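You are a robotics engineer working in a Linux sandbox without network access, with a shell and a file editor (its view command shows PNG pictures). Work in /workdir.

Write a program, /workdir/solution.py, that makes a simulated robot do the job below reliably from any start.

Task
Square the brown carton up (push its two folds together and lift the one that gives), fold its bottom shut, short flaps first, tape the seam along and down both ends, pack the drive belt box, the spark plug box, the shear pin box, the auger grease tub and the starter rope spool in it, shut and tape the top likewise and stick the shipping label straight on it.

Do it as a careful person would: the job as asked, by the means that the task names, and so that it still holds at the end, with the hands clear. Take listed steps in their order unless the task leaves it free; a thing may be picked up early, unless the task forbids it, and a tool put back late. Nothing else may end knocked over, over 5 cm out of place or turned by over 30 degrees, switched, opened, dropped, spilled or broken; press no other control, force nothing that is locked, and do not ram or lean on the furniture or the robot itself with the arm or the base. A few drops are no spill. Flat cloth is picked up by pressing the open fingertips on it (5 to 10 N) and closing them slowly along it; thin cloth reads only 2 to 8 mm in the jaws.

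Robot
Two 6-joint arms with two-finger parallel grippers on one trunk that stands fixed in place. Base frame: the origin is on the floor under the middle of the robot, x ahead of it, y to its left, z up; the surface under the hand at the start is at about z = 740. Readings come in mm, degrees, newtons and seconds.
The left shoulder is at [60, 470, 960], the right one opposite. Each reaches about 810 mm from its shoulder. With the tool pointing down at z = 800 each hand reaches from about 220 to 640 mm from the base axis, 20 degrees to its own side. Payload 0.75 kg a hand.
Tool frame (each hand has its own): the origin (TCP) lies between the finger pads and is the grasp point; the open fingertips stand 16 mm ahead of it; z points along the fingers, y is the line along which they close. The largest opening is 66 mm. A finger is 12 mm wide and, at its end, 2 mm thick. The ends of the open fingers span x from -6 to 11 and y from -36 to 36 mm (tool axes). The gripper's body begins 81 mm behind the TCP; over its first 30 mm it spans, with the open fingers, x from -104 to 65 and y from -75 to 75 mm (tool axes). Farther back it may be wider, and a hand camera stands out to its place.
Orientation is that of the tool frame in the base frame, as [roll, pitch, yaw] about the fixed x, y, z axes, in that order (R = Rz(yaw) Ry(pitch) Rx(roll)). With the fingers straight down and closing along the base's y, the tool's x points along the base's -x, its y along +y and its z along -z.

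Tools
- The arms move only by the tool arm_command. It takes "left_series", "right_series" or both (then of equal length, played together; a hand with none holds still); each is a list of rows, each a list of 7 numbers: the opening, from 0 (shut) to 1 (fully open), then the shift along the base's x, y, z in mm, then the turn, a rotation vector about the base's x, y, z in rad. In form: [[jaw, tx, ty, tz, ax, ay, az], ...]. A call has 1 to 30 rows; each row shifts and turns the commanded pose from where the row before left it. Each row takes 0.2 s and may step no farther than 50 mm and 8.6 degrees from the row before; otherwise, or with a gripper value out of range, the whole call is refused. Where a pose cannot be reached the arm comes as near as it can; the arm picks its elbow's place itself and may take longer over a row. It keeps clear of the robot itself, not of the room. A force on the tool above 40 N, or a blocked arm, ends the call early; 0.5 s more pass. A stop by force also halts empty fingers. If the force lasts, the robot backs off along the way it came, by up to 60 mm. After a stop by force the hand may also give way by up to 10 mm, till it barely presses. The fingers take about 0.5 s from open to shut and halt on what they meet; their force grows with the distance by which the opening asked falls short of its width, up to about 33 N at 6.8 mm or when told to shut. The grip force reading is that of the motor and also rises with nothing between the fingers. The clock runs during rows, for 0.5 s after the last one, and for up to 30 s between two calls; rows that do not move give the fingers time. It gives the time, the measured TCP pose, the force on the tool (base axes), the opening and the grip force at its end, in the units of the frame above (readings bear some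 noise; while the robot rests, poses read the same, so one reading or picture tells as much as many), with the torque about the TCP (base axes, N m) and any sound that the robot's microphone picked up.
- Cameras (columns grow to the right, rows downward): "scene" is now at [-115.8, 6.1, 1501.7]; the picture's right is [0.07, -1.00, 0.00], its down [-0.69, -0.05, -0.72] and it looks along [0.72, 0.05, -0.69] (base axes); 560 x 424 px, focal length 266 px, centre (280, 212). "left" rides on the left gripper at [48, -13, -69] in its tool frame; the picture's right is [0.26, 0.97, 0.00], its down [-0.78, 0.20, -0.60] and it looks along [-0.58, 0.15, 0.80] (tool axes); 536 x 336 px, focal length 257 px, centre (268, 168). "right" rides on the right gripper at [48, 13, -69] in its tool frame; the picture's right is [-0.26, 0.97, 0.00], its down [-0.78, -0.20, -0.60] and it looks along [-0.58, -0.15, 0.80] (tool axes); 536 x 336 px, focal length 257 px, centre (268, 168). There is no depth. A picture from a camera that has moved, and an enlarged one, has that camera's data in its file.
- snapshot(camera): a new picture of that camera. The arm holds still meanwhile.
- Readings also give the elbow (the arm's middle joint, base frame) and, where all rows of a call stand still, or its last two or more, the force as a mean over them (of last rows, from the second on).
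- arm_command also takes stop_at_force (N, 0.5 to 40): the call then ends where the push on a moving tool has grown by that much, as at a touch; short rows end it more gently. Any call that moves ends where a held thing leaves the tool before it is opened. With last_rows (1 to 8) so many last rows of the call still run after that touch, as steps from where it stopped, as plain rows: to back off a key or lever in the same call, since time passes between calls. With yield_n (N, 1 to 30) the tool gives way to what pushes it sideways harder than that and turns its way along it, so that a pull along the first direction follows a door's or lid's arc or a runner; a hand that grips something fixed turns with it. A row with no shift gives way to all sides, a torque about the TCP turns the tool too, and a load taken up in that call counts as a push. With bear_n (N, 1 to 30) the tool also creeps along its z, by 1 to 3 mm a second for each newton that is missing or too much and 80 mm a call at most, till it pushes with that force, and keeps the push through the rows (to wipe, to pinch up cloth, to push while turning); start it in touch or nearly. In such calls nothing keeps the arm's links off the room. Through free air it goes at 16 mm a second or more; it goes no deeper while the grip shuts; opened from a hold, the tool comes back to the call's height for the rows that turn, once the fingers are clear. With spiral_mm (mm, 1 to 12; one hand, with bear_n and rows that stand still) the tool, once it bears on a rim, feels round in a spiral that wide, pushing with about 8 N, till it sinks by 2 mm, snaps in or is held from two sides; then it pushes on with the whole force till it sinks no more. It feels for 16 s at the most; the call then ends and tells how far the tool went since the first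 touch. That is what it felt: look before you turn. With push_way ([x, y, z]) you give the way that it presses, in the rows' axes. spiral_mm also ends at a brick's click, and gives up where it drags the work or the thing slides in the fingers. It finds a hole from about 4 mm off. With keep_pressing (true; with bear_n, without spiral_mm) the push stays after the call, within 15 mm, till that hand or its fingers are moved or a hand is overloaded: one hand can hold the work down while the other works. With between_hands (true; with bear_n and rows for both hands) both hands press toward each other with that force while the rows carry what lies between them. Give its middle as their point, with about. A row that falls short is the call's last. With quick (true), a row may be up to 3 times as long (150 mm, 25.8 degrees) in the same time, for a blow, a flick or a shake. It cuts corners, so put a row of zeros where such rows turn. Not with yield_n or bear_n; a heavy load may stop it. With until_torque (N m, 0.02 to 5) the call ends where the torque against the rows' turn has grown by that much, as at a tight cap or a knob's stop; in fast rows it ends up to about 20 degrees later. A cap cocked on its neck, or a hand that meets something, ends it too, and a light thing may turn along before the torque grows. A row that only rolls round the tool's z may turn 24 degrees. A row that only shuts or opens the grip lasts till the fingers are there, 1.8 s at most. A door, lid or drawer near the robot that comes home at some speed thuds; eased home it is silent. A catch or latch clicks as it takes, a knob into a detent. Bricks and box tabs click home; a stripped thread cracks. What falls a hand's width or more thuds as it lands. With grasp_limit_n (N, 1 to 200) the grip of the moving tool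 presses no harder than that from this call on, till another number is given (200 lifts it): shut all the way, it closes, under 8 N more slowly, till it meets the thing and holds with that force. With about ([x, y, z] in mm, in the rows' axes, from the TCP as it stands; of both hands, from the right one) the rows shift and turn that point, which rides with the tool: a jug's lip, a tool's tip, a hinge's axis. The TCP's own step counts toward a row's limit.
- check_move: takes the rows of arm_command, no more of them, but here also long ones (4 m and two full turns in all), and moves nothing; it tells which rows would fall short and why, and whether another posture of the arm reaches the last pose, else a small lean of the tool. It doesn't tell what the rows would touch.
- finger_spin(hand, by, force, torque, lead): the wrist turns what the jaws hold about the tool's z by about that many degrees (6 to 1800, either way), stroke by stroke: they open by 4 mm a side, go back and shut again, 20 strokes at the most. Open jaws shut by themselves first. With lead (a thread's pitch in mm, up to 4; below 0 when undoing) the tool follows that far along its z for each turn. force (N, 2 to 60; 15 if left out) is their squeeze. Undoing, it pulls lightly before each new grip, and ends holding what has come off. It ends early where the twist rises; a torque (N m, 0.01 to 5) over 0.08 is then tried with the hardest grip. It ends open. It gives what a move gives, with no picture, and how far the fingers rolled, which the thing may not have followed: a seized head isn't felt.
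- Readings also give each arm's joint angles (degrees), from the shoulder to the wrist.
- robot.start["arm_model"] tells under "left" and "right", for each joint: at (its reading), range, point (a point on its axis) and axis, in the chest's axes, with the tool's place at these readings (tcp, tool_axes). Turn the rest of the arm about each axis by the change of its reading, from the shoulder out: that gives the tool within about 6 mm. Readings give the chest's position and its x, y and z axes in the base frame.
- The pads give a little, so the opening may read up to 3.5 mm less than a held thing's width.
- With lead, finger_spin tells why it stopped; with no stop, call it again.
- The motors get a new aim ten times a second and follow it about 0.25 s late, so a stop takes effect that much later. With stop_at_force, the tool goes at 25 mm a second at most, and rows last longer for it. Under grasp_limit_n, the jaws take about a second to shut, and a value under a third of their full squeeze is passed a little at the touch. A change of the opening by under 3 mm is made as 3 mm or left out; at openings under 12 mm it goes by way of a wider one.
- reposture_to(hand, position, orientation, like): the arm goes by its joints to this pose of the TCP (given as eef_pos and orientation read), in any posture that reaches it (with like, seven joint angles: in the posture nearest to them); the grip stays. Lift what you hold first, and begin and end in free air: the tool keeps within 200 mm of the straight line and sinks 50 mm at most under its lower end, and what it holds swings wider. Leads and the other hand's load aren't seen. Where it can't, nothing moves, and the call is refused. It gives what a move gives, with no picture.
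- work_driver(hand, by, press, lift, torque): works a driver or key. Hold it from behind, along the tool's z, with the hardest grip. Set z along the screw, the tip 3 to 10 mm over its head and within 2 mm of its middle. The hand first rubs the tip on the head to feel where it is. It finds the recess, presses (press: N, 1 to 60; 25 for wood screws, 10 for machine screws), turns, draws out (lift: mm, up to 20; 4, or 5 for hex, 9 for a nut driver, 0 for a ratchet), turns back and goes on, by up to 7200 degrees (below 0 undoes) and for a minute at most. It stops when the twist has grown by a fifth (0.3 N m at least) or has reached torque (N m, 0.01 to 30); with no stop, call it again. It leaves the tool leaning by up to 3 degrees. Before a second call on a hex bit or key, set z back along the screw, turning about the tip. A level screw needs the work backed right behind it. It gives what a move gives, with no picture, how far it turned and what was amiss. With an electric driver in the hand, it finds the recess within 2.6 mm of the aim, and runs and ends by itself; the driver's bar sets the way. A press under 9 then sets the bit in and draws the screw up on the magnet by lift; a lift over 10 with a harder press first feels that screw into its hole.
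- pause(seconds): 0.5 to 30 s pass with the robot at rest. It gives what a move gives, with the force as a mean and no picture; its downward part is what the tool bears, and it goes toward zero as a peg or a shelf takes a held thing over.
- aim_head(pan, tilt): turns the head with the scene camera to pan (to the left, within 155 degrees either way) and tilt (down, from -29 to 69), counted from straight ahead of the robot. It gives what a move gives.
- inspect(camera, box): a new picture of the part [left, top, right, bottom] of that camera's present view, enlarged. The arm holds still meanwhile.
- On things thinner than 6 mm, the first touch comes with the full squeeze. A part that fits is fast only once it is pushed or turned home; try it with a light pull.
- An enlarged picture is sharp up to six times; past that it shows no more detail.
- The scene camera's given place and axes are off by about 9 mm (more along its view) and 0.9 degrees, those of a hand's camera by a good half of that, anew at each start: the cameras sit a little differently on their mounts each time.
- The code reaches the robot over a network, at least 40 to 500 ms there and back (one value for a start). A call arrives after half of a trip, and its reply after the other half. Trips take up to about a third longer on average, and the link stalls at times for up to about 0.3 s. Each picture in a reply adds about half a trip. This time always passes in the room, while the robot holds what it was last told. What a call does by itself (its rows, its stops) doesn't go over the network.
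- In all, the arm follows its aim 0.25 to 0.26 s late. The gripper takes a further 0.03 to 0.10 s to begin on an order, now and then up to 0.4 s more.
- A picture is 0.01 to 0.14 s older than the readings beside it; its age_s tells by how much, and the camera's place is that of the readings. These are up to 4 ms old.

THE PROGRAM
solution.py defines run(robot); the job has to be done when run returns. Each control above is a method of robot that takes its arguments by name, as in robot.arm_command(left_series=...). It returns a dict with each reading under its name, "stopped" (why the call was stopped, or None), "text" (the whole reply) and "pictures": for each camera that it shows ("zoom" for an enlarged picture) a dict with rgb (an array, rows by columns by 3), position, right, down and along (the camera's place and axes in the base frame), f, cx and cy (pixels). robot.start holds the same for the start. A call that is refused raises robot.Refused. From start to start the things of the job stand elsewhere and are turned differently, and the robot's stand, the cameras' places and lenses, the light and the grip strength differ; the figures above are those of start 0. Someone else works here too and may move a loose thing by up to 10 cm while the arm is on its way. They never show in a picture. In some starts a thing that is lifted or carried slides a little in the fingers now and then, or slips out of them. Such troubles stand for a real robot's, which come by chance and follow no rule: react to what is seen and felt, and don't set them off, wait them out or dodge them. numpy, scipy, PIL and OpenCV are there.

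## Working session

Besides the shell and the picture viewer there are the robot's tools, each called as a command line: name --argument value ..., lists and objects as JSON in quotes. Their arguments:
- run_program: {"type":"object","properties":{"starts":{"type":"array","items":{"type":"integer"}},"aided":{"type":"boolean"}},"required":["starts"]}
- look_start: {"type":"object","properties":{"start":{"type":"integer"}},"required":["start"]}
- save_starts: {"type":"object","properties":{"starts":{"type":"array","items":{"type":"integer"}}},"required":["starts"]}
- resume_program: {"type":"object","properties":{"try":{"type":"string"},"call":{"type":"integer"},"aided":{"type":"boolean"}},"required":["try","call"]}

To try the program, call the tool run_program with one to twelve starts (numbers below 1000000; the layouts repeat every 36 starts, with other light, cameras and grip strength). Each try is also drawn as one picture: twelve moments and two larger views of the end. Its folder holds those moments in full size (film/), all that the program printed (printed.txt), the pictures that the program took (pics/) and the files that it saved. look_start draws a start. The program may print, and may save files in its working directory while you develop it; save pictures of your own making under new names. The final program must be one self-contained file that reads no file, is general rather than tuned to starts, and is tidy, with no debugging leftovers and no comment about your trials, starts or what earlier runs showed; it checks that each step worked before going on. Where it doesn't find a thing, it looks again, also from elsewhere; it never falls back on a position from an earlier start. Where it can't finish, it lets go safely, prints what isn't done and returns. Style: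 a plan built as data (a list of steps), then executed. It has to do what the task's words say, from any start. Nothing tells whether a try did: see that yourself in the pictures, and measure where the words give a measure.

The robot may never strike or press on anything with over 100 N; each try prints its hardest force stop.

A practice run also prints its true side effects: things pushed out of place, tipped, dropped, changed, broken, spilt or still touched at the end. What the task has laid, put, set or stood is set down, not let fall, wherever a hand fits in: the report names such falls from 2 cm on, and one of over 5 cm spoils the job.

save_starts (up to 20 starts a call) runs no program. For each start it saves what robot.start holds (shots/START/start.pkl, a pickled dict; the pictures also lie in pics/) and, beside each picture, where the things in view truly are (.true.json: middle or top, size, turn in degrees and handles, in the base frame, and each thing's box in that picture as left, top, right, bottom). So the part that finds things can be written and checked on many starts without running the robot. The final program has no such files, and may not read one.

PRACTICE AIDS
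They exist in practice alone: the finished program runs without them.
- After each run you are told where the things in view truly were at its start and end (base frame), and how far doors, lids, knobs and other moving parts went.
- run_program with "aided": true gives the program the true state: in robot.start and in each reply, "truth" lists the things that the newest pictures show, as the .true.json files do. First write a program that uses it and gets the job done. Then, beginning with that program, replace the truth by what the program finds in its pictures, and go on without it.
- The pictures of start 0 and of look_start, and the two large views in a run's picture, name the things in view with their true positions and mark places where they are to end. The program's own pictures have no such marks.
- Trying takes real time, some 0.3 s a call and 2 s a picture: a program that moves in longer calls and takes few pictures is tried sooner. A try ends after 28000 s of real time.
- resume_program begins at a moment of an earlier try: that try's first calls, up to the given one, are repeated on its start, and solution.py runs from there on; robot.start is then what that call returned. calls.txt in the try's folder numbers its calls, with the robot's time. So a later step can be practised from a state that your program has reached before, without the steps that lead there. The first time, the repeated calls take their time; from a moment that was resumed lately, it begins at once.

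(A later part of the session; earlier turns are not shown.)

View /tmp/a.png

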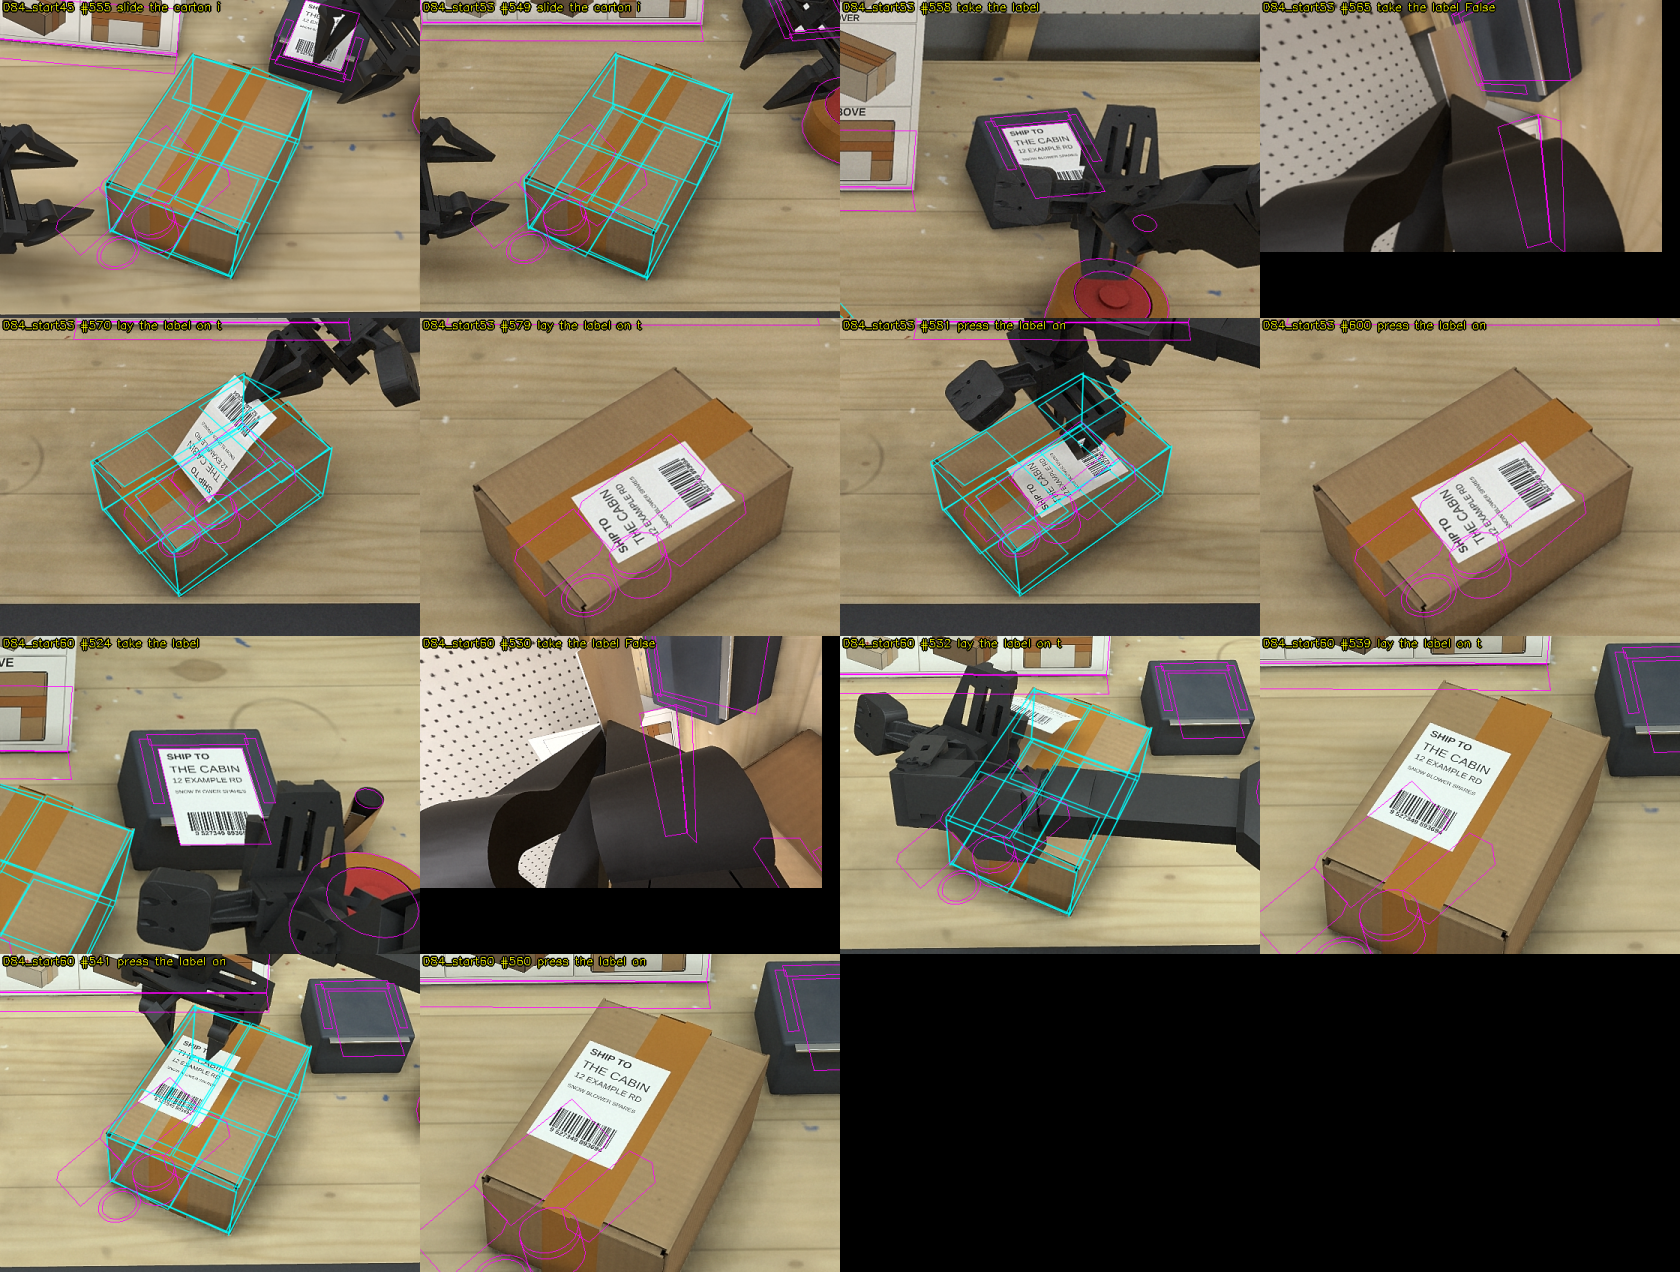

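```bash
cd /workdir && wc -l s2/*.py && cat mk.sh && cat ed.py
```

```text
   280 s2/a_kin.py
   274 s2/b_rig.py
   390 s2/c_sight.py
   196 s2/d_things.py
    78 s2/e_eyes.py
   173 s2/f_find.py
   687 s2/g_job.py
    80 s2/h_plan.py
   166 s2/z_dev.py
  2324 total
#!/bin/bash
# [R=run dir prefix] mk.sh "dict(...)" : development build;  mk.sh final
cd /workdir
if [ "$1" = final ]; then cat s2/[a-h]_*.py > solution.py; else
{ cat s2/[a-h]_*.py; echo; echo "OPT = ${1:-dict()}"; cat s2/z_dev.py; [ -n "$X" ] && cat $X
if [ -n "$R" ]; then python3 -c "
import base64,zlib,glob
print('STATES =',repr(base64.b64encode(zlib.compress(open(glob.glob('runs/$R*/states.pkl')[0],'rb').read()))))"; fi; } > ${O:-solution.py}; fi
python3 -c "import ast;ast.parse(open('${O:-solution.py}').read())"
def sub(f,a,b):
    f=f if '/' in f or f.endswith('.py') else __import__('glob').glob(f'/workdir/s2/{f}_*.py')[0]
    s=open(f).read(); assert s.count(a)==1,(f,a,s.count(a)); open(f,'w').write(s.replace(a,b))
```

```bash
cd /workdir && cat s2/a_kin.py s2/b_rig.py
```

```text
"""Sets up a flat carton, tapes its bottom, packs it, tapes its top and labels it, with two arms."""

import itertools
from collections import namedtuple
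from contextlib import suppress
from functools import cached_property

import cv2
import numpy as np
from scipy.optimize import least_squares
from scipy.spatial.transform import Rotation

X, Y, Z = np.eye(3)
HANDS = ('left', 'right')
OTHER = {'left': 'right', 'right': 'left'}
TABLE = 740.0
TIP = 16.0
OPENING = 66.0


class Stuck(Exception):
    """A step cannot be done or did not work."""


# ---------------------------------------------------------------- geometry

def vec(*v):
    return np.array(v, float)


def length(v):
    return np.linalg.norm(v, axis=-1)


def unit(v):
    return np.asarray(v, float) / length(v)


def cos(degrees):
    return np.cos(np.radians(degrees))


def sin(degrees):
    return np.sin(np.radians(degrees))


def rotvec(R):
    return Rotation.from_matrix(R).as_rotvec()


def from_rotvec(v):
    return Rotation.from_rotvec(v).as_matrix()


def turn(axis, degrees):
    return cv2.Rodrigues(unit(axis) * np.radians(degrees))[0]


def heading(degrees):
    return vec(cos(degrees), sin(degrees), 0)


def azimuth(v):
    return np.degrees(np.arctan2(v[..., 1], v[..., 0]))


def wrap(a, period=360.0):
    return (a + period / 2) % period - period / 2


def axes(z, y):
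    """Tool orientation with the fingers along z, closing (as nearly as can be) along y."""
    z = unit(z)
    y = unit(y - z * (y @ z))
    return np.column_stack([np.cross(y, z), y, z])


def leaning(way, degrees):
    """The direction that points down and, by so many degrees, along a level way."""
    return way * sin(degrees) - Z * cos(degrees)


class Pose:
    """A rigid placement, or a run of them: position p (mm) and orientation R."""

    def __init__(self, p, R=np.eye(3)):
        self.p, self.R = np.array(p, float), np.array(R, float)

    def __matmul__(self, other):
        if isinstance(other, Pose):
            return Pose(self @ other.p, self.R @ other.R)
        return self.p + np.asarray(other, float) @ self.R.T

    def __getitem__(self, i):
        return Pose(self.p[i], self.R[i])

    @property
    def yaw(self):
        return azimuth(self.R[:, 0])

    def inv(self):
        return Pose(-self.R.T @ self.p, self.R.T)

    def shifted(self, d):
        return Pose(self.p + d, self.R)

    def turned(self, axis, degrees, about=None):
        about = self.p if about is None else about
        Q = turn(axis, degrees)
        return Pose(about + Q @ (self.p - about), Q @ self.R)

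    def toward(self, other, t):
        t = np.asarray(t, float)[..., None]
        return Pose(self.p + t * (other.p - self.p), from_rotvec(t * rotvec(other.R @ self.R.T)) @ self.R)

    def gap(self, other):
        """Millimetres and degrees to another pose."""
        cosine = (np.sum(self.R * other.R) - 1) / 2
        return length(other.p - self.p), np.degrees(np.arccos(np.clip(cosine, -1, 1)))

    def backed(self, distance):
        return self.shifted(-distance * self.R[:, 2])

    def rolled(self, degrees=180):
        return self.turned(self.R[:, 2], degrees)


def level(x, y, z, yaw):
    return Pose([x, y, z], turn(Z, yaw))


def tip_pose(point, R):
    """Tool pose that puts the middle of the fingertips at a point."""
    return Pose(point, R).backed(TIP)


def subdivide(paths, step, turn_step):
    """Runs of poses, a small step apart, that take the hands through their waypoints together."""
    runs = {h: [p[0].toward(p[0], [0])] for h, p in paths.items()}
    for i in range(1, max(map(len, paths.values()))):
        legs = {h: (p[min(i, len(p)) - 1], p[min(i, len(p) - 1)]) for h, p in paths.items()}
        n = max(1, int(np.ceil(max(max(vec(*a.gap(b)) / [step, turn_step]) for a, b in legs.values()) - 1e-3)))
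        for h, (a, b) in legs.items():
            runs[h].append(a.toward(b, np.arange(1, n + 1) / n))
    return {h: Pose(np.concatenate([r.p for r in run]), np.concatenate([r.R for r in run])) for h, run in runs.items()}


# ---------------------------------------------------------------- arm kinematics

SHOULDER = {'left': vec(60, 470, 960), 'right': vec(60, -470, 960)}
MIRROR = {'left': vec(-1, 1, 1, -1, 1, -1), 'right': np.ones(6)}
UPPER, UPPER_LEAN, FORE, HAND = 305.85, 11.227, 300.0, 199.7
JOINT_LOW = vec(-175, -104, UPPER_LEAN + 6, -175, -105, -175)
JOINT_HIGH = vec(175, 70, 178, 175, 126, 175)
WRIST_TO_TOOL = np.array([[0, 0, 1.0], [0, 1, 0], [-1, 0, 0]])


def about_axis(i, degrees):
    j, k = (i + 1) % 3, (i + 2) % 3
    R = np.zeros(np.shape(degrees) + (3, 3))
    R[..., i, i] = 1
    R[..., j, j] = R[..., k, k] = cos(degrees)
    R[..., k, j], R[..., j, k] = sin(degrees), -sin(degrees)
    return R


def limbs(hand, joints):
    """Tool pose, elbow and wrist for six joint angles, or for a run of them."""
    q = (joints * MIRROR[hand]).T
    waist = about_axis(2, q[0])
    elbow = SHOULDER[hand] + (waist @ about_axis(1, q[1] + UPPER_LEAN))[..., 2] * UPPER
    fore = waist @ about_axis(1, q[1] + q[2] - 90)
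    wrist = elbow + fore[..., 0] * FORE
    R = fore @ about_axis(0, q[3]) @ about_axis(1, q[4]) @ about_axis(0, q[5]) @ WRIST_TO_TOOL
    return Pose(wrist + HAND * R[..., 2], R), elbow, wrist


def forward(hand, joints):
    return limbs(hand, joints)[0]


def inverse(hand, pose, bend):
    """Elbow-up joint angles with the wrist bent one way (1) or the other (-1); the arm stretches where it is too short."""
    w = pose.p - HAND * pose.R[..., 2] - SHOULDER[hand]
    d = length(w)

    def corner(a, b, opposite):
        return np.degrees(np.arccos(np.clip((a * a + b * b - opposite * opposite) / (2 * a * b), -1, 1)))

    q0 = azimuth(w)
    q1 = np.degrees(np.arccos(w[..., 2] / d)) - corner(UPPER, d, FORE) - UPPER_LEAN
    q2 = 180 - corner(UPPER, FORE, d) + UPPER_LEAN
    M = about_axis(1, 90 - q1 - q2) @ about_axis(2, -q0) @ pose.R @ WRIST_TO_TOOL.T
    q3 = np.arctan2(bend * M[..., 1, 0], -bend * M[..., 2, 0])
    q4 = bend * np.arccos(np.clip(M[..., 0, 0], -1, 1))
    q5 = np.arctan2(bend * M[..., 0, 1], bend * M[..., 0, 2])
    return np.stack([q0, q1, q2, *np.degrees([q3, q4, q5])], -1) * MIRROR[hand]


def follow(hand, run, bend):
    """Joint angles along a run of poses, without jumps of a whole turn."""
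    return np.degrees(np.unwrap(np.radians(inverse(hand, run, bend)), axis=0))


def slack(q):
    """Degrees left to the nearest joint limit or to the outstretched elbow."""
    return min((q - JOINT_LOW).min(), (JOINT_HIGH - q).min())


def radial(hand, point):
    """The level direction from a shoulder to a point."""
    return heading(azimuth(point - SHOULDER[hand]))


# ---------------------------------------------------------------- keeping clear

def grid(*values):
    return np.array(list(itertools.product(*values)), float)


# The gripper behind the fingers as balls (x, y, z, radius) in the tool's axes.
GRIPPER = np.vstack([grid((-18, 18), (-40, -15, 15, 40), (-91, -101), [10]),
                     grid((-12, 12), (-65, 65), (-91, -101), [10]),
                     grid((-94, -70, -45), (-12, 12), (-93, -105), [10]),
                     [[50, 0, -82, 16], [0, 0, -135, 33], [0, 0, -170, 36], [0, 0, -200, 40]]])
FINGER = grid((4, 18, 32, 46, 60, 75), (-1, 1), (-1, 1))
LINK_BALLS = 8


def placed(run, balls):
    """Balls given in the tool's axes, at each pose of a run."""
    middles = run.p[..., None, :] + balls[:, :3] @ np.swapaxes(run.R, -1, -2)
    return np.concatenate([middles, np.broadcast_to(balls[:, 3:], (*middles.shape[:-1], 1))], -1)


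def arm_balls(hand, joints, width):
    """Balls that cover the fingers and the rest of an arm, at each posture of a run."""
    run, elbow, wrist = limbs(hand, np.atleast_2d(joints))
    back, across, side = FINGER.T
    fingers = np.c_[across * (3 + 0.42 * np.minimum(back, 60)), side * (width / 2 + 0.445 * np.minimum(back, 70) - 1),
                    TIP - back, np.full(len(back), 3)]
    links = np.stack([elbow + t * (wrist - elbow) for t in np.linspace(0, 1, LINK_BALLS)], 1)
    links = np.concatenate([links, np.full((*links.shape[:2], 1), 34)], -1)
    return placed(run, fingers), np.concatenate([placed(run, GRIPPER), links], 1)


CORNERS = grid((-1, 1), (-1, 1), (-1, 1))


class Block:
    """A box-shaped obstacle."""

    def __init__(self, pose, size):
        self.pose, self.half = pose, vec(*size) / 2

    def corners(self):
        return self.pose @ (CORNERS * self.half)

    def distance(self, points):
        d = np.abs((points - self.pose.p) @ self.pose.R) - self.half
        return length(np.maximum(d, 0)) + np.minimum(d.max(-1), 0)


def clearance(balls, blocks):
    """For each posture of a run, the least room between its balls and some blocks."""
    room = np.full(len(balls), 999.0)
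    for block in blocks:
        room = np.minimum(room, (block.distance(balls[..., :3]) - balls[..., 3]).min(1))
    return room


def between(balls, others):
    """For each posture of a run, the least room between the balls of two arms."""
    apart = length(balls[:, :, None, :3] - others[:, None, :, :3])
    return (apart - balls[:, :, None, 3] - others[:, None, :, 3]).min((1, 2))


BENCH = Block(Pose([400, 0, TABLE - 100]), (2000, 3000, 200))
STAND = Block(Pose([-113, 0, 740]), (600, 1600, 204))
SHOULDERS = {hand: Block(Pose(p - 70 * Z), (130, 130, 240)) for hand, p in SHOULDER.items()}


# ---------------------------------------------------------------- moving the arms

# In degrees: what each joint gives for a newton metre on the tool, and how it sags and sticks under the arm's own weight.
COMPLIANCE = vec(0.3, 0.25, 0.22, 0.5, 0.3, 2.0)
SAG = vec(0, 0.11, 0.05, 0.3, 0.25, 0)
FRICTION, FRICTION_GROWTH = vec(0.19, 0.43, 0.22, 0.15, 0.22, 0.17), vec(0, 0.06, 0.05, 0.1, 0, 0)
HOME = vec(5, -15, 110, 0, 80, 0)
NO_FORCE = np.zeros(3)

Way = namedtuple('Way', 'score margin path postures')


def softness(hand, q, force, load):
    """Degrees that each joint is told to go beyond its place: to push with a force, against its sag and against its friction."""
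    run, elbow, wrist = limbs(hand, q + 0.01 * np.eye(7, 6))
    work = np.array([run.p @ (force + load * Z), 8 * elbow[:, 2] + 17.5 * wrist[:, 2] + 5.5 * run.p[:, 2], load * run.p[:, 2]])
    push, own, carried = np.degrees(work[:, :6] - work[:, 6:]) / 10
    return COMPLIANCE * push, SAG * own, FRICTION + FRICTION_GROWTH * np.abs(own + carried)


def joint_track(hand, postures):
    """Postures a row apart that go by the joints through the given ones."""
    track = [postures[0]]
    for a, b in zip(postures, postures[1:]):
        run = forward(hand, np.linspace(a, b, 9))
        shift, spin = np.max([run[i].gap(run[i + 1]) for i in range(8)], axis=0) * 8
        track += list(np.linspace(a, b, 2 + int(max(shift / 40, spin / 7.5, np.abs(b - a).max() / 10)))[1:])
    return np.array(track)


def nearly_straight(bend):
    """A posture in free air with the wrist bent a little one way or the other."""
    return vec(5, -15, 125, 0, 20 * np.sign(bend), 0)


def spare(room):
    """The least room along a track beyond what is wanted, which is little at its ends and 25 mm on the way."""
    ramp = 2.0 * np.arange(len(room)) - 4
    return (room - np.minimum(25, np.minimum(room[0] + ramp, room[-1] + ramp[::-1]))).min()


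class Arm:
    """What is known of one arm and its hand."""

    def __init__(self):
        self.offset = np.zeros(6)  # true joint angles less the readings
        self.mount = np.zeros(6)  # true place of the hand camera against the given one
        self.aim = None  # the posture that it was last sent to, while it presses on something
        self.lag, self.strain = np.zeros(6), np.zeros(6)
        self.opening = OPENING
        self.load, self.held = 0.0, np.zeros((0, 4))  # the weight of what it holds, and balls around that in the tool's axes

    def unload(self):
        self.load, self.held = 0.0, np.zeros((0, 4))


class Rig:
    """The two arms. Goals are true poses; joint offsets, friction and softness are made up for in the rows."""

    def __init__(self, robot):
        self.robot = robot
        self.reply = dict(robot.start)
        self.arms = {h: Arm() for h in HANDS}
        self.sounds = ''

    def call(self, name, **arguments):
        try:
            reply = getattr(self.robot, name)(**arguments)
        except self.robot.Refused as refusal:
            raise Stuck(f'{name} was refused: {refusal}') from None
        self.reply.update(reply)
        self.sounds += str(reply.get('heard') or '')
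        return reply

    def read_joints(self, hand):
        """The motors' angles, refined by the finer reading of the tool's pose."""
        q = np.delete(self.reply[hand + '_joint angles'], 2)
        R = Rotation.from_euler('xyz', self.reply[hand + '_orientation'], degrees=True).as_matrix()
        finer = wrap(inverse(hand, Pose(self.reply[hand + '_eef_pos'], R), np.sign(q[4]) or 1) - q)
        return q + finer if np.abs(finer).max() < 1 else q

    def joints(self, hand):
        return self.read_joints(hand) + self.arms[hand].offset

    def pose(self, hand):
        return forward(hand, self.joints(hand))

    def tip(self, hand):
        return self.pose(hand) @ (TIP * Z)

    def width(self, hand):
        return self.reply[hand + '_width']

    def aim(self, hand):
        return self.joints(hand) if self.arms[hand].aim is None else self.arms[hand].aim

    def goal(self, hand):
        """Where the hand is, or is meant to be while it presses."""
        return forward(hand, self.aim(hand))

    def commands(self, hand, track, push):
        """Poses to command along a track of true postures, building up a push (N) over the first rows."""
        arm = self.arms[hand]
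        out = []
        for i, q in enumerate(track):
            give, sag, friction = softness(hand, q, push, arm.load)
            if i:
                change = (give - arm.strain) / max(1, min(4, len(track)) - i)
                arm.strain = arm.strain + change
                arm.lag = np.clip(arm.lag + 12 * (q - track[i - 1] + change), -friction, friction)
            out.append(q + sag + arm.strain + arm.lag)
        run = forward(hand, np.array(out) - arm.offset)
        return [run[i] for i in range(len(out))]

    def drive(self, tracks, push):
        """Plays tracks of postures together; a stop or a row that falls short raises Stuck."""
        runs = subdivide({h: self.commands(h, t, push.get(h, NO_FORCE)) for h, t in tracks.items()}, 49, 8.5)
        rows = {h + '_series': np.c_[np.full(len(run.p) - 1, self.arms[h].opening / OPENING), np.diff(run.p, axis=0),
                                     rotvec(run.R[1:] @ run.R[:-1].transpose(0, 2, 1))].tolist() for h, run in runs.items()}
        for h, track in tracks.items():
            self.arms[h].aim = track[-1] if h in push else None
        for i in range(0, len(next(iter(rows.values()))), 30):
            reply = self.call('arm_command', **{name: series[i:i + 30] for name, series in rows.items()})
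            if reply['stopped'] or 'out of reach' in reply['text']:
                for h in tracks:
                    self.arms[h].aim, self.arms[h].lag, self.arms[h].strain = None, np.zeros(6), np.zeros(6)
                raise Stuck(f'a move ended early: {reply["stopped"] or "out of reach"}')

    def move(self, paths, step=25.0, push=None, jaws=None, rest=0):
        """Moves hands along straight lines through waypoints; push gives the force of each hand that is in touch."""
        paths, push, jaws = {h: p if isinstance(p, list) else [p] for h, p in paths.items()}, push or {}, jaws or {}
        for h in (*push, *jaws):
            paths.setdefault(h, [self.goal(h)])
        tracks = {}
        for h, run in subdivide({h: [self.goal(h)] + p for h, p in paths.items()}, step, min(6.5, step / 2)).items():
            track = follow(h, run, np.sign(self.aim(h)[4]))
            track += 360 * np.round((self.aim(h) - track[0]) / 360)
            if slack(track) < min(-5, slack(track[0]) - 1):
                raise Stuck(f'the {h} hand cannot reach {np.round(run.p[-1])}')
            tracks[h] = np.vstack([track] + [track[-1]] * rest)
        for h, opening in jaws.items():
            self.arms[h].opening = opening
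        self.drive(tracks, push)

    def press(self, push, rest=3):
        self.move({}, push=push, rest=rest)

    def wait(self, seconds):
        self.call('pause', seconds=seconds)

    def grip(self, jaws):
        self.move({}, jaws=jaws, rest=3)

    def settle(self, goals, within=2.0):
        """Corrects free hands until they are within some millimetres of their goals."""
        for _ in range(3):
            off = {h: g for h, g in goals.items() if max(self.pose(h).gap(g)) > within}
            if off:
                self.move(off)

    def balls(self, hand, track, opening=None):
        """Balls around the fingers with what they hold, and around the rest of the arm."""
        arm = self.arms[hand]
        fingers, body = arm_balls(hand, track, arm.opening if opening is None else opening)
        return np.concatenate([fingers, placed(forward(hand, np.atleast_2d(track)), arm.held)], 1), body

    def room(self, hand, track, blocks):
        """For each posture of a track, the room to the blocks and to the other arm where it is now."""
        balls = np.concatenate(self.balls(hand, track), 1)
        others = np.concatenate(self.balls(OTHER[hand], self.joints(OTHER[hand])), 1)
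        return np.min([clearance(balls, blocks), clearance(balls[:, :-LINK_BALLS], [SHOULDERS[hand]]), between(balls, others)], axis=0)

    def apart(self, tracks, openings):
        """For each step of two tracks, the room between the arms."""
        steps = np.arange(max(map(len, tracks.values())))
        return between(*(np.concatenate(self.balls(h, t.take(steps, 0, mode='clip'), openings.get(h)), 1) for h, t in tracks.items()))

    def route(self, hand, q, blocks):
        """A track through free air to a posture, over whatever is in the way; None if there is none."""
        def raised(posture, degrees):
            return posture - degrees * np.eye(6)[1]

        def drawn_in(posture, lift):
            return np.r_[raised(HOME, lift)[:3], posture[3:]]

        now, best = self.joints(hand), (-np.inf, None)
        lifts = [(8, 0), (0, 8), (8, 8), (18, 0), (0, 18), (18, 18), (30, 30)]
        detours = [[]] + [[raised(now, a), raised(q, b)] for a, b in lifts]
        detours += [[raised(now, a), drawn_in(now, a), drawn_in(q, a), raised(q, a)] for a in (0, 12, 25)]
        for detour in detours:
            track = joint_track(hand, [now, *detour, q])
            room = self.room(hand, track, [BENCH, *blocks])
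            if room.min() >= min(5, room[0] - 5, room[-1] - 5) and spare(room) > best[0]:
                best = spare(room), track
            if best[0] >= 0:
                break
        return best[1]

    def travel(self, postures, blocks, openings=None):
        """Takes hands to postures by their joints: together where that is safe, else one after the other."""
        openings = {h: (openings or {}).get(h, self.arms[h].opening) for h in postures}
        postures = {h: q for h, q in postures.items() if np.abs(self.joints(h) - q).max() > 2.5 or openings[h] != self.arms[h].opening}
        for hand in postures:
            self.arms[hand].opening = openings[hand]
        if len(postures) == 2 and all(self.joints(h)[4] * q[4] > 0 for h, q in postures.items()):
            tracks = {h: self.route(h, q, blocks) for h, q in postures.items()}
            if all(track is not None for track in tracks.values()) and spare(self.apart(tracks, {}) - 15) >= 0:
                return self.drive(tracks, {})
        for hand, q in postures.items():
            if self.joints(hand)[4] * q[4] < 0:
                self.go(hand, nearly_straight(-q[4]), blocks)
                self.reposture(hand, nearly_straight(q[4]))
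            self.go(hand, q, blocks)

    def go(self, hand, q, blocks):
        track = self.route(hand, q, blocks)
        if track is None:
            raise Stuck(f'the {hand} hand has no free way')
        self.drive({hand: track}, {})

    def reposture(self, hand, q):
        """Swings the wrist through its straight position, which rows cannot do."""
        arm, now = self.arms[hand], self.joints(hand)
        pose = forward(hand, q - arm.offset)
        self.call('reposture_to', hand=hand, position=pose.p.tolist(), like=np.insert(q - arm.offset, 2, 0).tolist(),
                  orientation=Rotation.from_matrix(pose.R).as_euler('xyz', degrees=True).tolist())
        arm.aim, arm.lag, arm.strain = None, FRICTION * np.sign(q - now), np.zeros(6)

    def ways(self, hand, options, blocks, touched, opening, enough, breadth=0):
        """The best ways for a hand to follow one of some paths, given as (cost, waypoints); a low score is good.

        The margin is the least of the joints' slack and the room left. The fingers may meet the bench and the touched blocks.
        """
        found = []
        for cost, path in sorted(options, key=lambda option: option[0]):
            if found and cost - enough > min(way.score for way in found) + breadth:
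                break
            corners = Pose([p.p for p in path], [p.R for p in path])
            for bend in (1, -1):
                postures = inverse(hand, corners, bend)
                if slack(postures) < -2:
                    continue
                track = follow(hand, subdivide({hand: path}, 30, 12)[hand], bend)
                read = track - self.arms[hand].offset
                margin = min(enough, slack(read) - 1, slack(track) + 2, (bend * read[:, 4]).min() - 12)
                if margin > 0:
                    fingers, body = self.balls(hand, track, opening)
                    margin = min(margin, clearance(fingers, blocks).min(), clearance(body, [BENCH, *blocks, *touched]).min(),
                                 clearance(body[:, :-LINK_BALLS], [SHOULDERS[hand]]).min())
                if margin > 0:
                    found.append(Way(cost + 0.005 * np.abs(track[0] - HOME).sum() + (bend < 0) - margin, margin, path, postures))
        return sorted(found, key=lambda way: way.score)

    def choose(self, variants, blocks, touched, openings, enough=12.0):
        """Among variants, each {hand: options}, the best {hand: way} in which the arms keep clear of each other."""
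        found = []
        for variant in variants:
            ways = []
            for hand, options in variant.items():
                ways.append(self.ways(hand, options, blocks, touched, openings[hand], enough, 8 * (len(variant) - 1)) if all(ways) else [])
            found += [(sum(way.score for way in together), dict(zip(variant, together))) for together in itertools.product(*ways)]
        best = np.inf, None
        for score, choice in sorted(found, key=lambda pair: pair[0]):
            if score - enough >= best[0]:
                break
            tracks = {hand: way.postures for hand, way in choice.items()}
            gap = min(enough, self.apart(tracks, openings).min() - 3) if len(tracks) == 2 else enough
            if gap > 0 and score - gap < best[0]:
                best = score - gap, choice
        if best[1] is None:
            raise Stuck('the hands cannot get there')
        return best[1]
```

```bash
cd /workdir && cat s2/c_sight.py
```

```text
# ---------------------------------------------------------------- pictures

# Tests on a pixel's tones, which count from those of the bench's wood.
COLOURS = {'green': lambda light, rg, gb: (rg < -0.13) & (gb - rg > 0.15),
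           'blue': lambda light, rg, gb: (rg < -0.14) & (gb < -0.38),
           'yellow': lambda light, rg, gb: (rg < 0.19) & (rg > -0.13) & (gb > 0.45),
           'red': lambda light, rg, gb: (rg > 0.35) & (gb < 0.3 * rg - 0.05),
           'orange': lambda light, rg, gb: (rg > 0.16) & (gb > 0.22),
           'warm': lambda light, rg, gb: rg > 0.17,
           'brown': lambda light, rg, gb: (rg - 0.3 * np.minimum(gb, 0.1) > 0.027) & (gb > -0.12),
           'grey': lambda light, rg, gb: (np.abs(rg + 0.1) < 0.13) & (gb < -0.12),
           'dark': lambda light, rg, gb: (rg < 0.1) & (gb < -0.08) & (light < -0.5),
           'pale': lambda light, rg, gb: (np.abs(rg + 0.1) < 0.12) & (gb < -0.12) & (light > -0.45),
           'white': lambda light, rg, gb: (np.abs(rg + 0.1) < 0.12) & (gb < -0.12) & (light > -0.1)}


class View:
    """A picture with the place of its camera (columns of R: right, down, along)."""

    def __init__(self, picture, wood):
        self.rgb, self.wood, self.known = np.asarray(picture['rgb']), wood, {}
        self.f, self.middle = picture['f'], vec(picture['cx'], picture['cy']) - 0.5
        given = np.column_stack([picture['right'], picture['down'], picture['along']])
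        self.place = self.given = Pose(picture['position'], Rotation.from_matrix(given).as_matrix())

    def pixels(self, points):
        d = (np.asarray(points, float) - self.place.p) @ self.place.R
        return self.middle + self.f * d[..., :2] / np.maximum(d[..., 2:], 1e-3)

    def rays(self, pixels):
        """Directions, in the camera's axes, through pixels."""
        flat = (np.asarray(pixels, float) - self.middle) / self.f
        return np.concatenate([flat, np.ones_like(flat[..., :1])], -1)

    def holds(self, pixels, margin=2):
        return np.all((pixels > margin) & (pixels < vec(*self.rgb.shape[1::-1]) - 1 - margin), -1)

    @cached_property
    def tones(self):
        return blur(tones(self.rgb), 0.8) - np.float32(self.wood)

    @cached_property
    def contrast(self):
        """The squares and the product of how fast the tones change to the right and downward."""
        right, down = (cv2.Sobel(self.tones, -1, *order) * np.float32([1, 2, 2]) / 8 for order in ((1, 0), (0, 1)))
        return blur(np.stack([right * right, 2 * right * down, down * down], -1).sum(2), 1.2)

    def sharpness(self, pixels, along):
        """From -1 to 1, how plainly the picture has edges that run along some directions through some pixels."""
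        (a, b), c = along.T, sample(self.contrast, pixels[None])[0].T
        over, on = np.sqrt(np.maximum(0, [c[0] * b * b - c[1] * a * b + c[2] * a * a, c[0] * a * a + c[1] * a * b + c[2] * b * b]))
        return (over - on) / (np.abs(over - on) + 0.02)

    def shows(self, colour):
        return COLOURS[colour](*np.moveaxis(self.tones, -1, 0))

    def patches(self, colour):
        """The contours of the patches of a colour, with the print on them."""
        mask = grown(grown(self.shows(colour), 1), -1).astype(np.uint8)
        return cv2.findContours(mask, cv2.RETR_EXTERNAL, cv2.CHAIN_APPROX_SIMPLE)[0]

    def evidence(self, colour):
        """How much each pixel speaks for a thing of a colour; where it is dark, an arm may be in front of it."""
        if colour.startswith('not '):
            return -self.evidence(colour[4:])
        if colour not in self.known:
            evidence = np.where(self.shows('dark'), -0.3, -1).astype(np.float32)
            self.known[colour] = blur(cv2.drawContours(evidence, self.patches(colour), -1, 1, cv2.FILLED), 1.2)
        return self.known[colour]

    def outline(self, points):
        return cv2.convexHull(np.clip(self.pixels(points), -4000, 4000).astype(np.float32))[:, 0]

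    def covered(self, outlines):
        mask = np.zeros(self.rgb.shape[:2], np.uint8)
        for outline in outlines:
            cv2.fillConvexPoly(mask, np.int32(16 * outline), 1, shift=4)
        return mask

    def total(self, evidence, outlines):
        mask = self.covered(outlines)
        return cv2.mean(evidence, mask)[0] * cv2.countNonZero(mask)

    def hidden(self, point, blocks):
        """The pixels at which some blocks are in front of a thing at a point."""
        def parted(block):
            near, far = block.pose.inv() @ [self.place.p, point]
            return np.any((near * np.sign(far) < block.half) & (np.abs(far) > block.half))

        return self.covered([self.outline(block.corners()) for block in blocks if parted(block)])


def on_level(place, rays, z=TABLE):
    """Where rays from a camera meet a level plane."""
    d = rays @ place.R.T
    return place.p + d * ((z - place.p[2]) / np.minimum(d[..., 2:], -1e-3))


def nudged(place, change):
    """A camera's place after a small shift (mm) and turn (degrees) in its own axes."""
    return place @ Pose(change[:3], from_rotvec(np.radians(change[3:])))


def sample(image, pixels):
    pixels = np.asarray(pixels, np.float32)
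    return cv2.remap(image, pixels[..., 0], pixels[..., 1], cv2.INTER_LINEAR, borderMode=cv2.BORDER_REPLICATE)


def blur(image, sigma):
    return cv2.GaussianBlur(image, (0, 0), sigma)


def grown(mask, radius):
    """A mask widened, or with a radius under zero narrowed, by so many pixels."""
    disc = cv2.getStructuringElement(cv2.MORPH_ELLIPSE, (2 * abs(radius) + 1,) * 2)
    return (cv2.dilate if radius > 0 else cv2.erode)(mask.astype(np.uint8), disc) > 0


def tones(rgb):
    """Log brightness, red against green and green against blue."""
    r, g, b = np.moveaxis(np.log(rgb.astype(np.float32) + 8), -1, 0)
    return np.stack([(r + g + b) / 3, r - g, g - b], -1)


def climb(score, x, steps, halvings):
    """Improves some numbers, a step in one of them at a time, with ever finer steps; gives the score and the numbers."""
    x, best = np.array(x, float), score(x)
    for step in 0.5 ** np.arange(halvings + 1)[:, None] * steps:
        for _ in range(4):
            before = best
            for change in (*np.diag(step)[step > 0], *-np.diag(step)[step > 0]):
                while (new := score(x + change)) > best:
                    x, best = x + change, new
            if best == before:
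                break
    return best, x


class Likeness:
    """How well a view shows a thing whose convex parts are given as (points, colour), where it is not hidden."""

    def __init__(self, view, parts, hidden=0):
        self.view, self.parts = view, [(points, view.evidence(colour) * (1 - hidden)) for points, colour in parts]

    def total(self, pose):
        return sum(self.view.total(evidence, [self.view.outline(pose @ points)]) for points, evidence in self.parts)

    def share(self, pose):
        return self.total(pose) / sum(cv2.contourArea(self.view.outline(pose @ points)) + 1 for points, _ in self.parts)

    def fit(self, pose, turns=True):
        """The best level pose near a given one."""
        def moved(x):
            return pose @ level(*x[:2], 0, x[2])

        pose = moved(climb(lambda x: self.total(moved(x)), np.zeros(3), (8, 8, 8 * turns), 4)[1])
        return Sighting(self.share(pose), pose)


Sighting = namedtuple('Sighting', 'share pose')
NOTHING = Sighting(-1, None)


def best_of(sightings):
    return max(sightings, key=lambda sighting: sighting.share, default=NOTHING)


def search(view, parts, z, yaws, blocks):
    """Where on the bench, at a height and not behind some blocks, a view shows a thing best; its first part is the one sought."""
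    (key, colour), found = parts[0], []
    for patch in sorted(view.patches(colour), key=cv2.contourArea)[-25:]:
        pixel = np.mean(cv2.boxPoints(cv2.minAreaRect(patch)), axis=0)
        point = on_level(view.place, view.rays(pixel), z + key[:, 2].mean())
        starts = [level(*point, yaw) @ Pose(-key.mean(0)) for yaw in yaws]
        size = cv2.contourArea(patch) / max(cv2.contourArea(view.outline(start @ key)) + 1 for start in starts)
        line = np.linspace(point, view.place.p, 200)
        if 150 < point[0] < 780 and abs(point[1]) < 660 and 0.15 < size < 1.3 and all(b.distance(line).min() > 4 for b in blocks):
            likeness = Likeness(view, parts, view.hidden(point, blocks))
            found.append(likeness.fit(max(starts, key=likeness.total), len(yaws) > 1))
    return best_of(found)


# Short pieces of the four edges of a panel that reaches from -1 to 1: the middle and the span of each.
EDGES = np.array([(t, 0, side, 1 / 7, 0, 0) for t in np.linspace(-13 / 14, 13 / 14, 14) for side in (-1, 1)]
                 + [(side, 0, t, 0, 0, 2 / 7) for t in np.linspace(-6 / 7, 6 / 7, 7) for side in (-1, 1)])


class CartonLikeness:
    """How well a view shows a carton: by its brown, which counts for little before some printed blocks, and by its edges."""

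    def __init__(self, view, printed):
        self.view = view
        self.brown = np.minimum(view.evidence('brown'), 1 - 0.8 * np.float32(view.covered(view.outline(b.corners()) for b in printed)))

    def area(self, panels):
        return self.view.total(self.brown, [self.view.outline(panel.corners()) for panel in panels])

    def edges(self, panels):
        """The sharpness and the length of each piece of edge that is in sight; pieces that fall together share their length."""
        view = self.view
        p, R, half = (np.array(v) for v in zip(*(([panel.pose.p], panel.pose.R, [panel.half]) for panel in panels)))
        points, spans = ((part * half @ R.transpose(0, 2, 1) + shift).reshape(-1, 3) for part, shift in ((EDGES[:, :3], p), (EDGES[:, 3:], 0)))
        own, eye = (points - p) @ R, (view.place.p - p) @ R
        way = own[..., 1:2] / (own[..., 1:2] - eye[..., 1:2])
        behind = (way[..., 0] > 0) & (np.abs(own[..., 1]) > 1) & (np.abs(own + way * (eye - own)) < half - 1)[..., ::2].all(-1)
        seen = ~behind.any(0) & view.holds(view.pixels(points))
        if not seen.any():
            return np.zeros(1), np.ones(1)
        pixels = np.float32(view.pixels(points[seen]))
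        spans = np.float32(view.pixels((points + spans)[seen])) - pixels
        along = spans / length(spans)[:, None]
        on, off = (np.abs(pixels @ axis.T - (pixels * axis).sum(1)) for axis in (along, along[:, ::-1] * np.float32([1, -1])))
        together = np.clip(1.5 - off / 5, 0, 1) * np.maximum(0, 1 - on / length(spans)) * (along @ along.T) ** 2
        return view.sharpness(pixels, along), length(spans) / together.sum(1)

    def total(self, carton):
        panels = carton.panels()
        sharpness, lengths = self.edges(panels)
        return self.area(panels) + 20 * (sharpness - 0.35) @ lengths

    def share(self, carton):
        sharpness, lengths = self.edges(carton.panels())
        return sharpness @ lengths / lengths.sum()

    def place(self, carton, by_edges):
        """The carton, moved as a whole to where it fits best."""
        def score(x):
            moved = carton.changed(np.r_[x, np.zeros(5)])
            return self.total(moved) if by_edges else self.area(moved.panels())

        steps = vec(4, 4, 2) if by_edges else vec(24, 24, 12)
        return carton.changed(np.r_[climb(score, np.zeros(3), steps, 2)[1], np.zeros(5)])

    def fit(self, expected):
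        """The carton with its place, its shear and its flaps fitted; a flap is sought between where it was and where it should be."""
        def score(x):
            return self.total(carton.changed(x)) - 10 * np.minimum(np.abs(x[4:]), 40).sum()

        def scanned(x, i, changes):
            return max((np.r_[x[:i], change, x[i + 1:]] for change in (x[i], *changes)), key=score)

        carton, x = self.place(self.place(expected, False), True), np.zeros(8)
        loose = [side for side in range(4) if carton.stands and (side in LONG_SIDES or carton.flaps[list(LONG_SIDES)].min() < 35)]
        for halvings in (1, 2):
            x = scanned(x, 3, range(-24, 25, 4) if carton.shear > 10 else ())
            for side in loose:
                undone = expected.former[side] - expected.flaps[side]
                x = scanned(x, 4 + side, np.arange(min(undone, 0) - 24, max(undone, 0) + 25, 4))
            x = climb(score, x, vec(2, 2, 1, 2, *(2 * (side in loose) for side in range(4))), halvings)[1]
        carton = carton.changed(x)
        return Sighting(self.share(carton), carton)


# ---------------------------------------------------------------- calibration on the grain of the bench

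# The bench as seen from above, a millimetre to the pixel: rows run along x, columns along y.
CORNER = vec(140, -760, TABLE)
CHART = CORNER + np.moveaxis(np.indices((660, 1520, 1)), 0, -1)[:, :, 0]
MID_BENCH = (np.abs(CHART[..., 0] - 475) < 215) & (np.abs(CHART[..., 1]) < 600)


def wood_tones(views):
    """The tones in which a camera shows the bench's wood."""
    found = []
    for view in views:
        pixels = view.pixels(CHART[::8, ::8][MID_BENCH[::8, ::8]])
        rgb = sample(view.rgb, pixels[None])[0]
        light, rg, gb = tones(rgb).T
        wood = view.holds(pixels) & (rgb.max(-1) < 252) & (np.abs(gb - 0.31) < 0.19) & (np.abs(rg - 0.125) < 0.175)
        if wood.sum() > 100:
            found.append(np.median(tones(rgb[wood & (light > np.percentile(light[wood], 85) - 0.2)]), axis=0))
    if not found:
        raise Stuck('a camera does not find the bench')
    return np.median(found, axis=0)


def wood_grain(view, likely):
    """The fine pattern of the bare wood that a view shows, free of light and shade, and where that wood is."""
    pattern, bare = np.zeros(likely.shape, np.float32), np.zeros(likely.shape, bool)
    coarse = CHART[::10, ::10]
    cells = 10 * np.argwhere(view.holds(view.pixels(coarse)) & (length(coarse - view.place.p) < 2 * (view.place.p[2] - TABLE)))
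    if len(cells) < 80:
        return pattern, bare
    window = tuple(slice(a, b + 1) for a, b in zip(cells.min(0), cells.max(0)))
    pixels = view.pixels(CHART[window])
    chart = sample(view.rgb, pixels)
    seen = view.holds(pixels) & (length(CHART[window] - view.place.p) < 2 * (view.place.p[2] - TABLE))
    lit = seen & likely[window] & (chart.max(-1) > 90)
    if lit.sum() < 5000:
        return pattern, bare
    tone = blur(tones(chart), 1.5)
    tone -= np.median(tone[lit & (tone[..., 0] > np.percentile(tone[lit, 0], 85) - 0.25)], axis=0)
    wood = seen & (np.abs(tone[..., 0] + 0.05) < 0.33) & (np.abs(tone[..., 1]) < 0.06) & (np.abs(tone[..., 2]) < 0.16)
    wood = grown(grown(grown(wood, 6), -15), 5) & grown(seen, -4)
    light, weight = tones(chart)[..., 0] * wood, wood.astype(np.float32)
    fine, broad = (blur(light, s) / (blur(weight, s) + 1e-6) for s in (1.3, 6))
    pattern[window], bare[window] = np.tanh((fine - broad) / 0.04) * wood, wood
    return pattern, bare


class Grain:
    """The pattern of the bench top as the scene camera shows it, to which the hand cameras are tied."""

    def __init__(self, views):
        patterns, bare = np.sum([wood_grain(view, MID_BENCH) for view in views], axis=0, dtype=np.float32)
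        self.pattern, self.bare, self.place = patterns / np.maximum(bare, 1), bare > 0, views[0].place

    def swung(self, view, own, reach):
        """A camera's place, turned by up to so many degrees so that the grain it shows lies best on the pattern."""
        cells = np.argwhere(np.abs(own) > 0.25)
        cells = tuple(cells[np.random.default_rng(0).permutation(len(cells))[:1000]].T)
        rays = ((CHART[cells] - view.place.p) @ view.place.R).astype(np.float32)
        target, best = blur(self.pattern, 1.5), (0.0, view.place)
        across = np.arange(-reach, reach + 0.1, 0.6)
        for roll in np.arange(-reach, reach + 0.1, 1.2):
            turns = view.place.R @ from_rotvec(np.radians(grid(across, across, [roll])))
            d = rays @ turns.transpose(0, 2, 1).astype(np.float32)
            hits = d[..., :2] * (np.float32(TABLE - view.place.p[2]) / d[..., 2:]) + (view.place.p - CORNER)[:2].astype(np.float32)
            scores = sample(target, hits[..., ::-1]) @ own[cells]
            if scores.max() > best[0]:
                best = scores.max(), Pose(view.place.p, turns[scores.argmax()])
        return best[1]

    def matches(self, own, own_bare, reach, half=20):
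        """Patches found in both patterns: their points in each, and weights that tell how sure each direction is."""
        found, edge = [], half + reach
        filled = cv2.blur((own_bare & self.bare).astype(np.float32), (2 * half + 1, 2 * half + 1))
        for i, j in edge + half * np.argwhere(filled[edge:-edge:half, edge:-edge:half] > 0.7):
            fit = cv2.matchTemplate(self.pattern[i - edge:i + edge + 1, j - edge:j + edge + 1],
                                    own[i - half:i + half + 1, j - half:j + half + 1], cv2.TM_CCOEFF_NORMED)
            a, b = np.unravel_index(fit.argmax(), fit.shape)
            if fit[a, b] < 0.6 or not (0 < a < 2 * reach and 0 < b < 2 * reach):
                continue
            c = fit[a - 1:a + 2, b - 1:b + 2].astype(float)
            twist = (c[0, 2] + c[2, 0] - c[0, 0] - c[2, 2]) / 4
            bend, ways = np.linalg.eigh([[2 * c[1, 1] - c[0, 1] - c[2, 1], twist], [twist, 2 * c[1, 1] - c[1, 0] - c[1, 2]]])
            slope = vec(c[2, 1] - c[0, 1], c[1, 2] - c[1, 0]) / 2
            peak = vec(a, b) - reach + np.clip(ways @ (ways.T @ slope / np.maximum(bend, 0.01)), -1, 1)
            weight = (ways * np.sqrt(np.maximum(bend - 0.008, 0) / (1.05 - fit[a, b]))).T
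            found.append((CHART[i, j], CHART[i, j] + [*peak, 0], weight))
        return [np.array(column) for column in zip(*found)] if len(found) >= 15 else None

    def tie(self, view, reach):
        """Rays of a hand camera and of the scene camera that meet on the bench, with their weights; None if unsure."""
        own, own_bare = wood_grain(view, self.bare)
        if own_bare.sum() < 8000:
            return None
        view.place = self.swung(view, own, reach)
        for search in (9, 4):
            found = self.matches(*wood_grain(view, self.bare), search)
            if found is None:
                return None
            rays, (points, weights) = view.rays(view.pixels(found[0])), found[1:]
            change = least_squares(lambda c: np.r_[misses(nudged(view.place, c), rays, points, weights).ravel(), c / 30],
                                   np.zeros(6), loss='cauchy', f_scale=0.5).x
            view.place = nudged(view.place, change)
        good = length(misses(view.place, rays, points, weights)) < 1.0
        if good.sum() < max(15, 0.6 * len(good)):
            return None
        return rays[good], (points[good] - self.place.p) @ self.place.R, weights[good]


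def misses(place, rays, points, weights):
    return np.einsum('nij,nj->ni', weights, (on_level(place, rays) - points)[:, :2])


# How far the joints, a hand camera's mount (twice) and the scene camera may be from what is given for them.
ARM_DOUBT = vec(1.5, 1.5, 1.5, 3, 3, 3, 4, 4, 6, 0.5, 0.5, 0.5)
DOUBT = np.r_[ARM_DOUBT, ARM_DOUBT, 7, 7, 18, 0.9, 0.9, 0.9]


def calibrate(ties, scene):
    """Joint offsets and camera mounts of both arms, and the scene camera's error, that make the ties agree."""
    def tie_misses(x):
        for hand, joints, mount, rays, scene_rays, weights in ties:
            own = x[12 * HANDS.index(hand):][:12]
            place = nudged(forward(hand, joints + own[:6]) @ mount, own[6:])
            yield misses(place, rays, on_level(nudged(scene, x[24:]), scene_rays), weights).ravel()

    def residuals(x):
        return np.concatenate([x / DOUBT] + [m * t / np.sqrt(len(m) + 60) for m, t in zip(tie_misses(x), trust)])

    x = np.zeros(30)
    for _ in range(5):
        spread = np.array([np.sqrt(np.mean(m ** 2)) for m in tie_misses(x)])
        trust = 5 / np.median(spread) / (1 + (spread / np.median(spread) / 2) ** 2)
        x = least_squares(residuals, x, x_scale=DOUBT, max_nfev=3).x
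    return x
```

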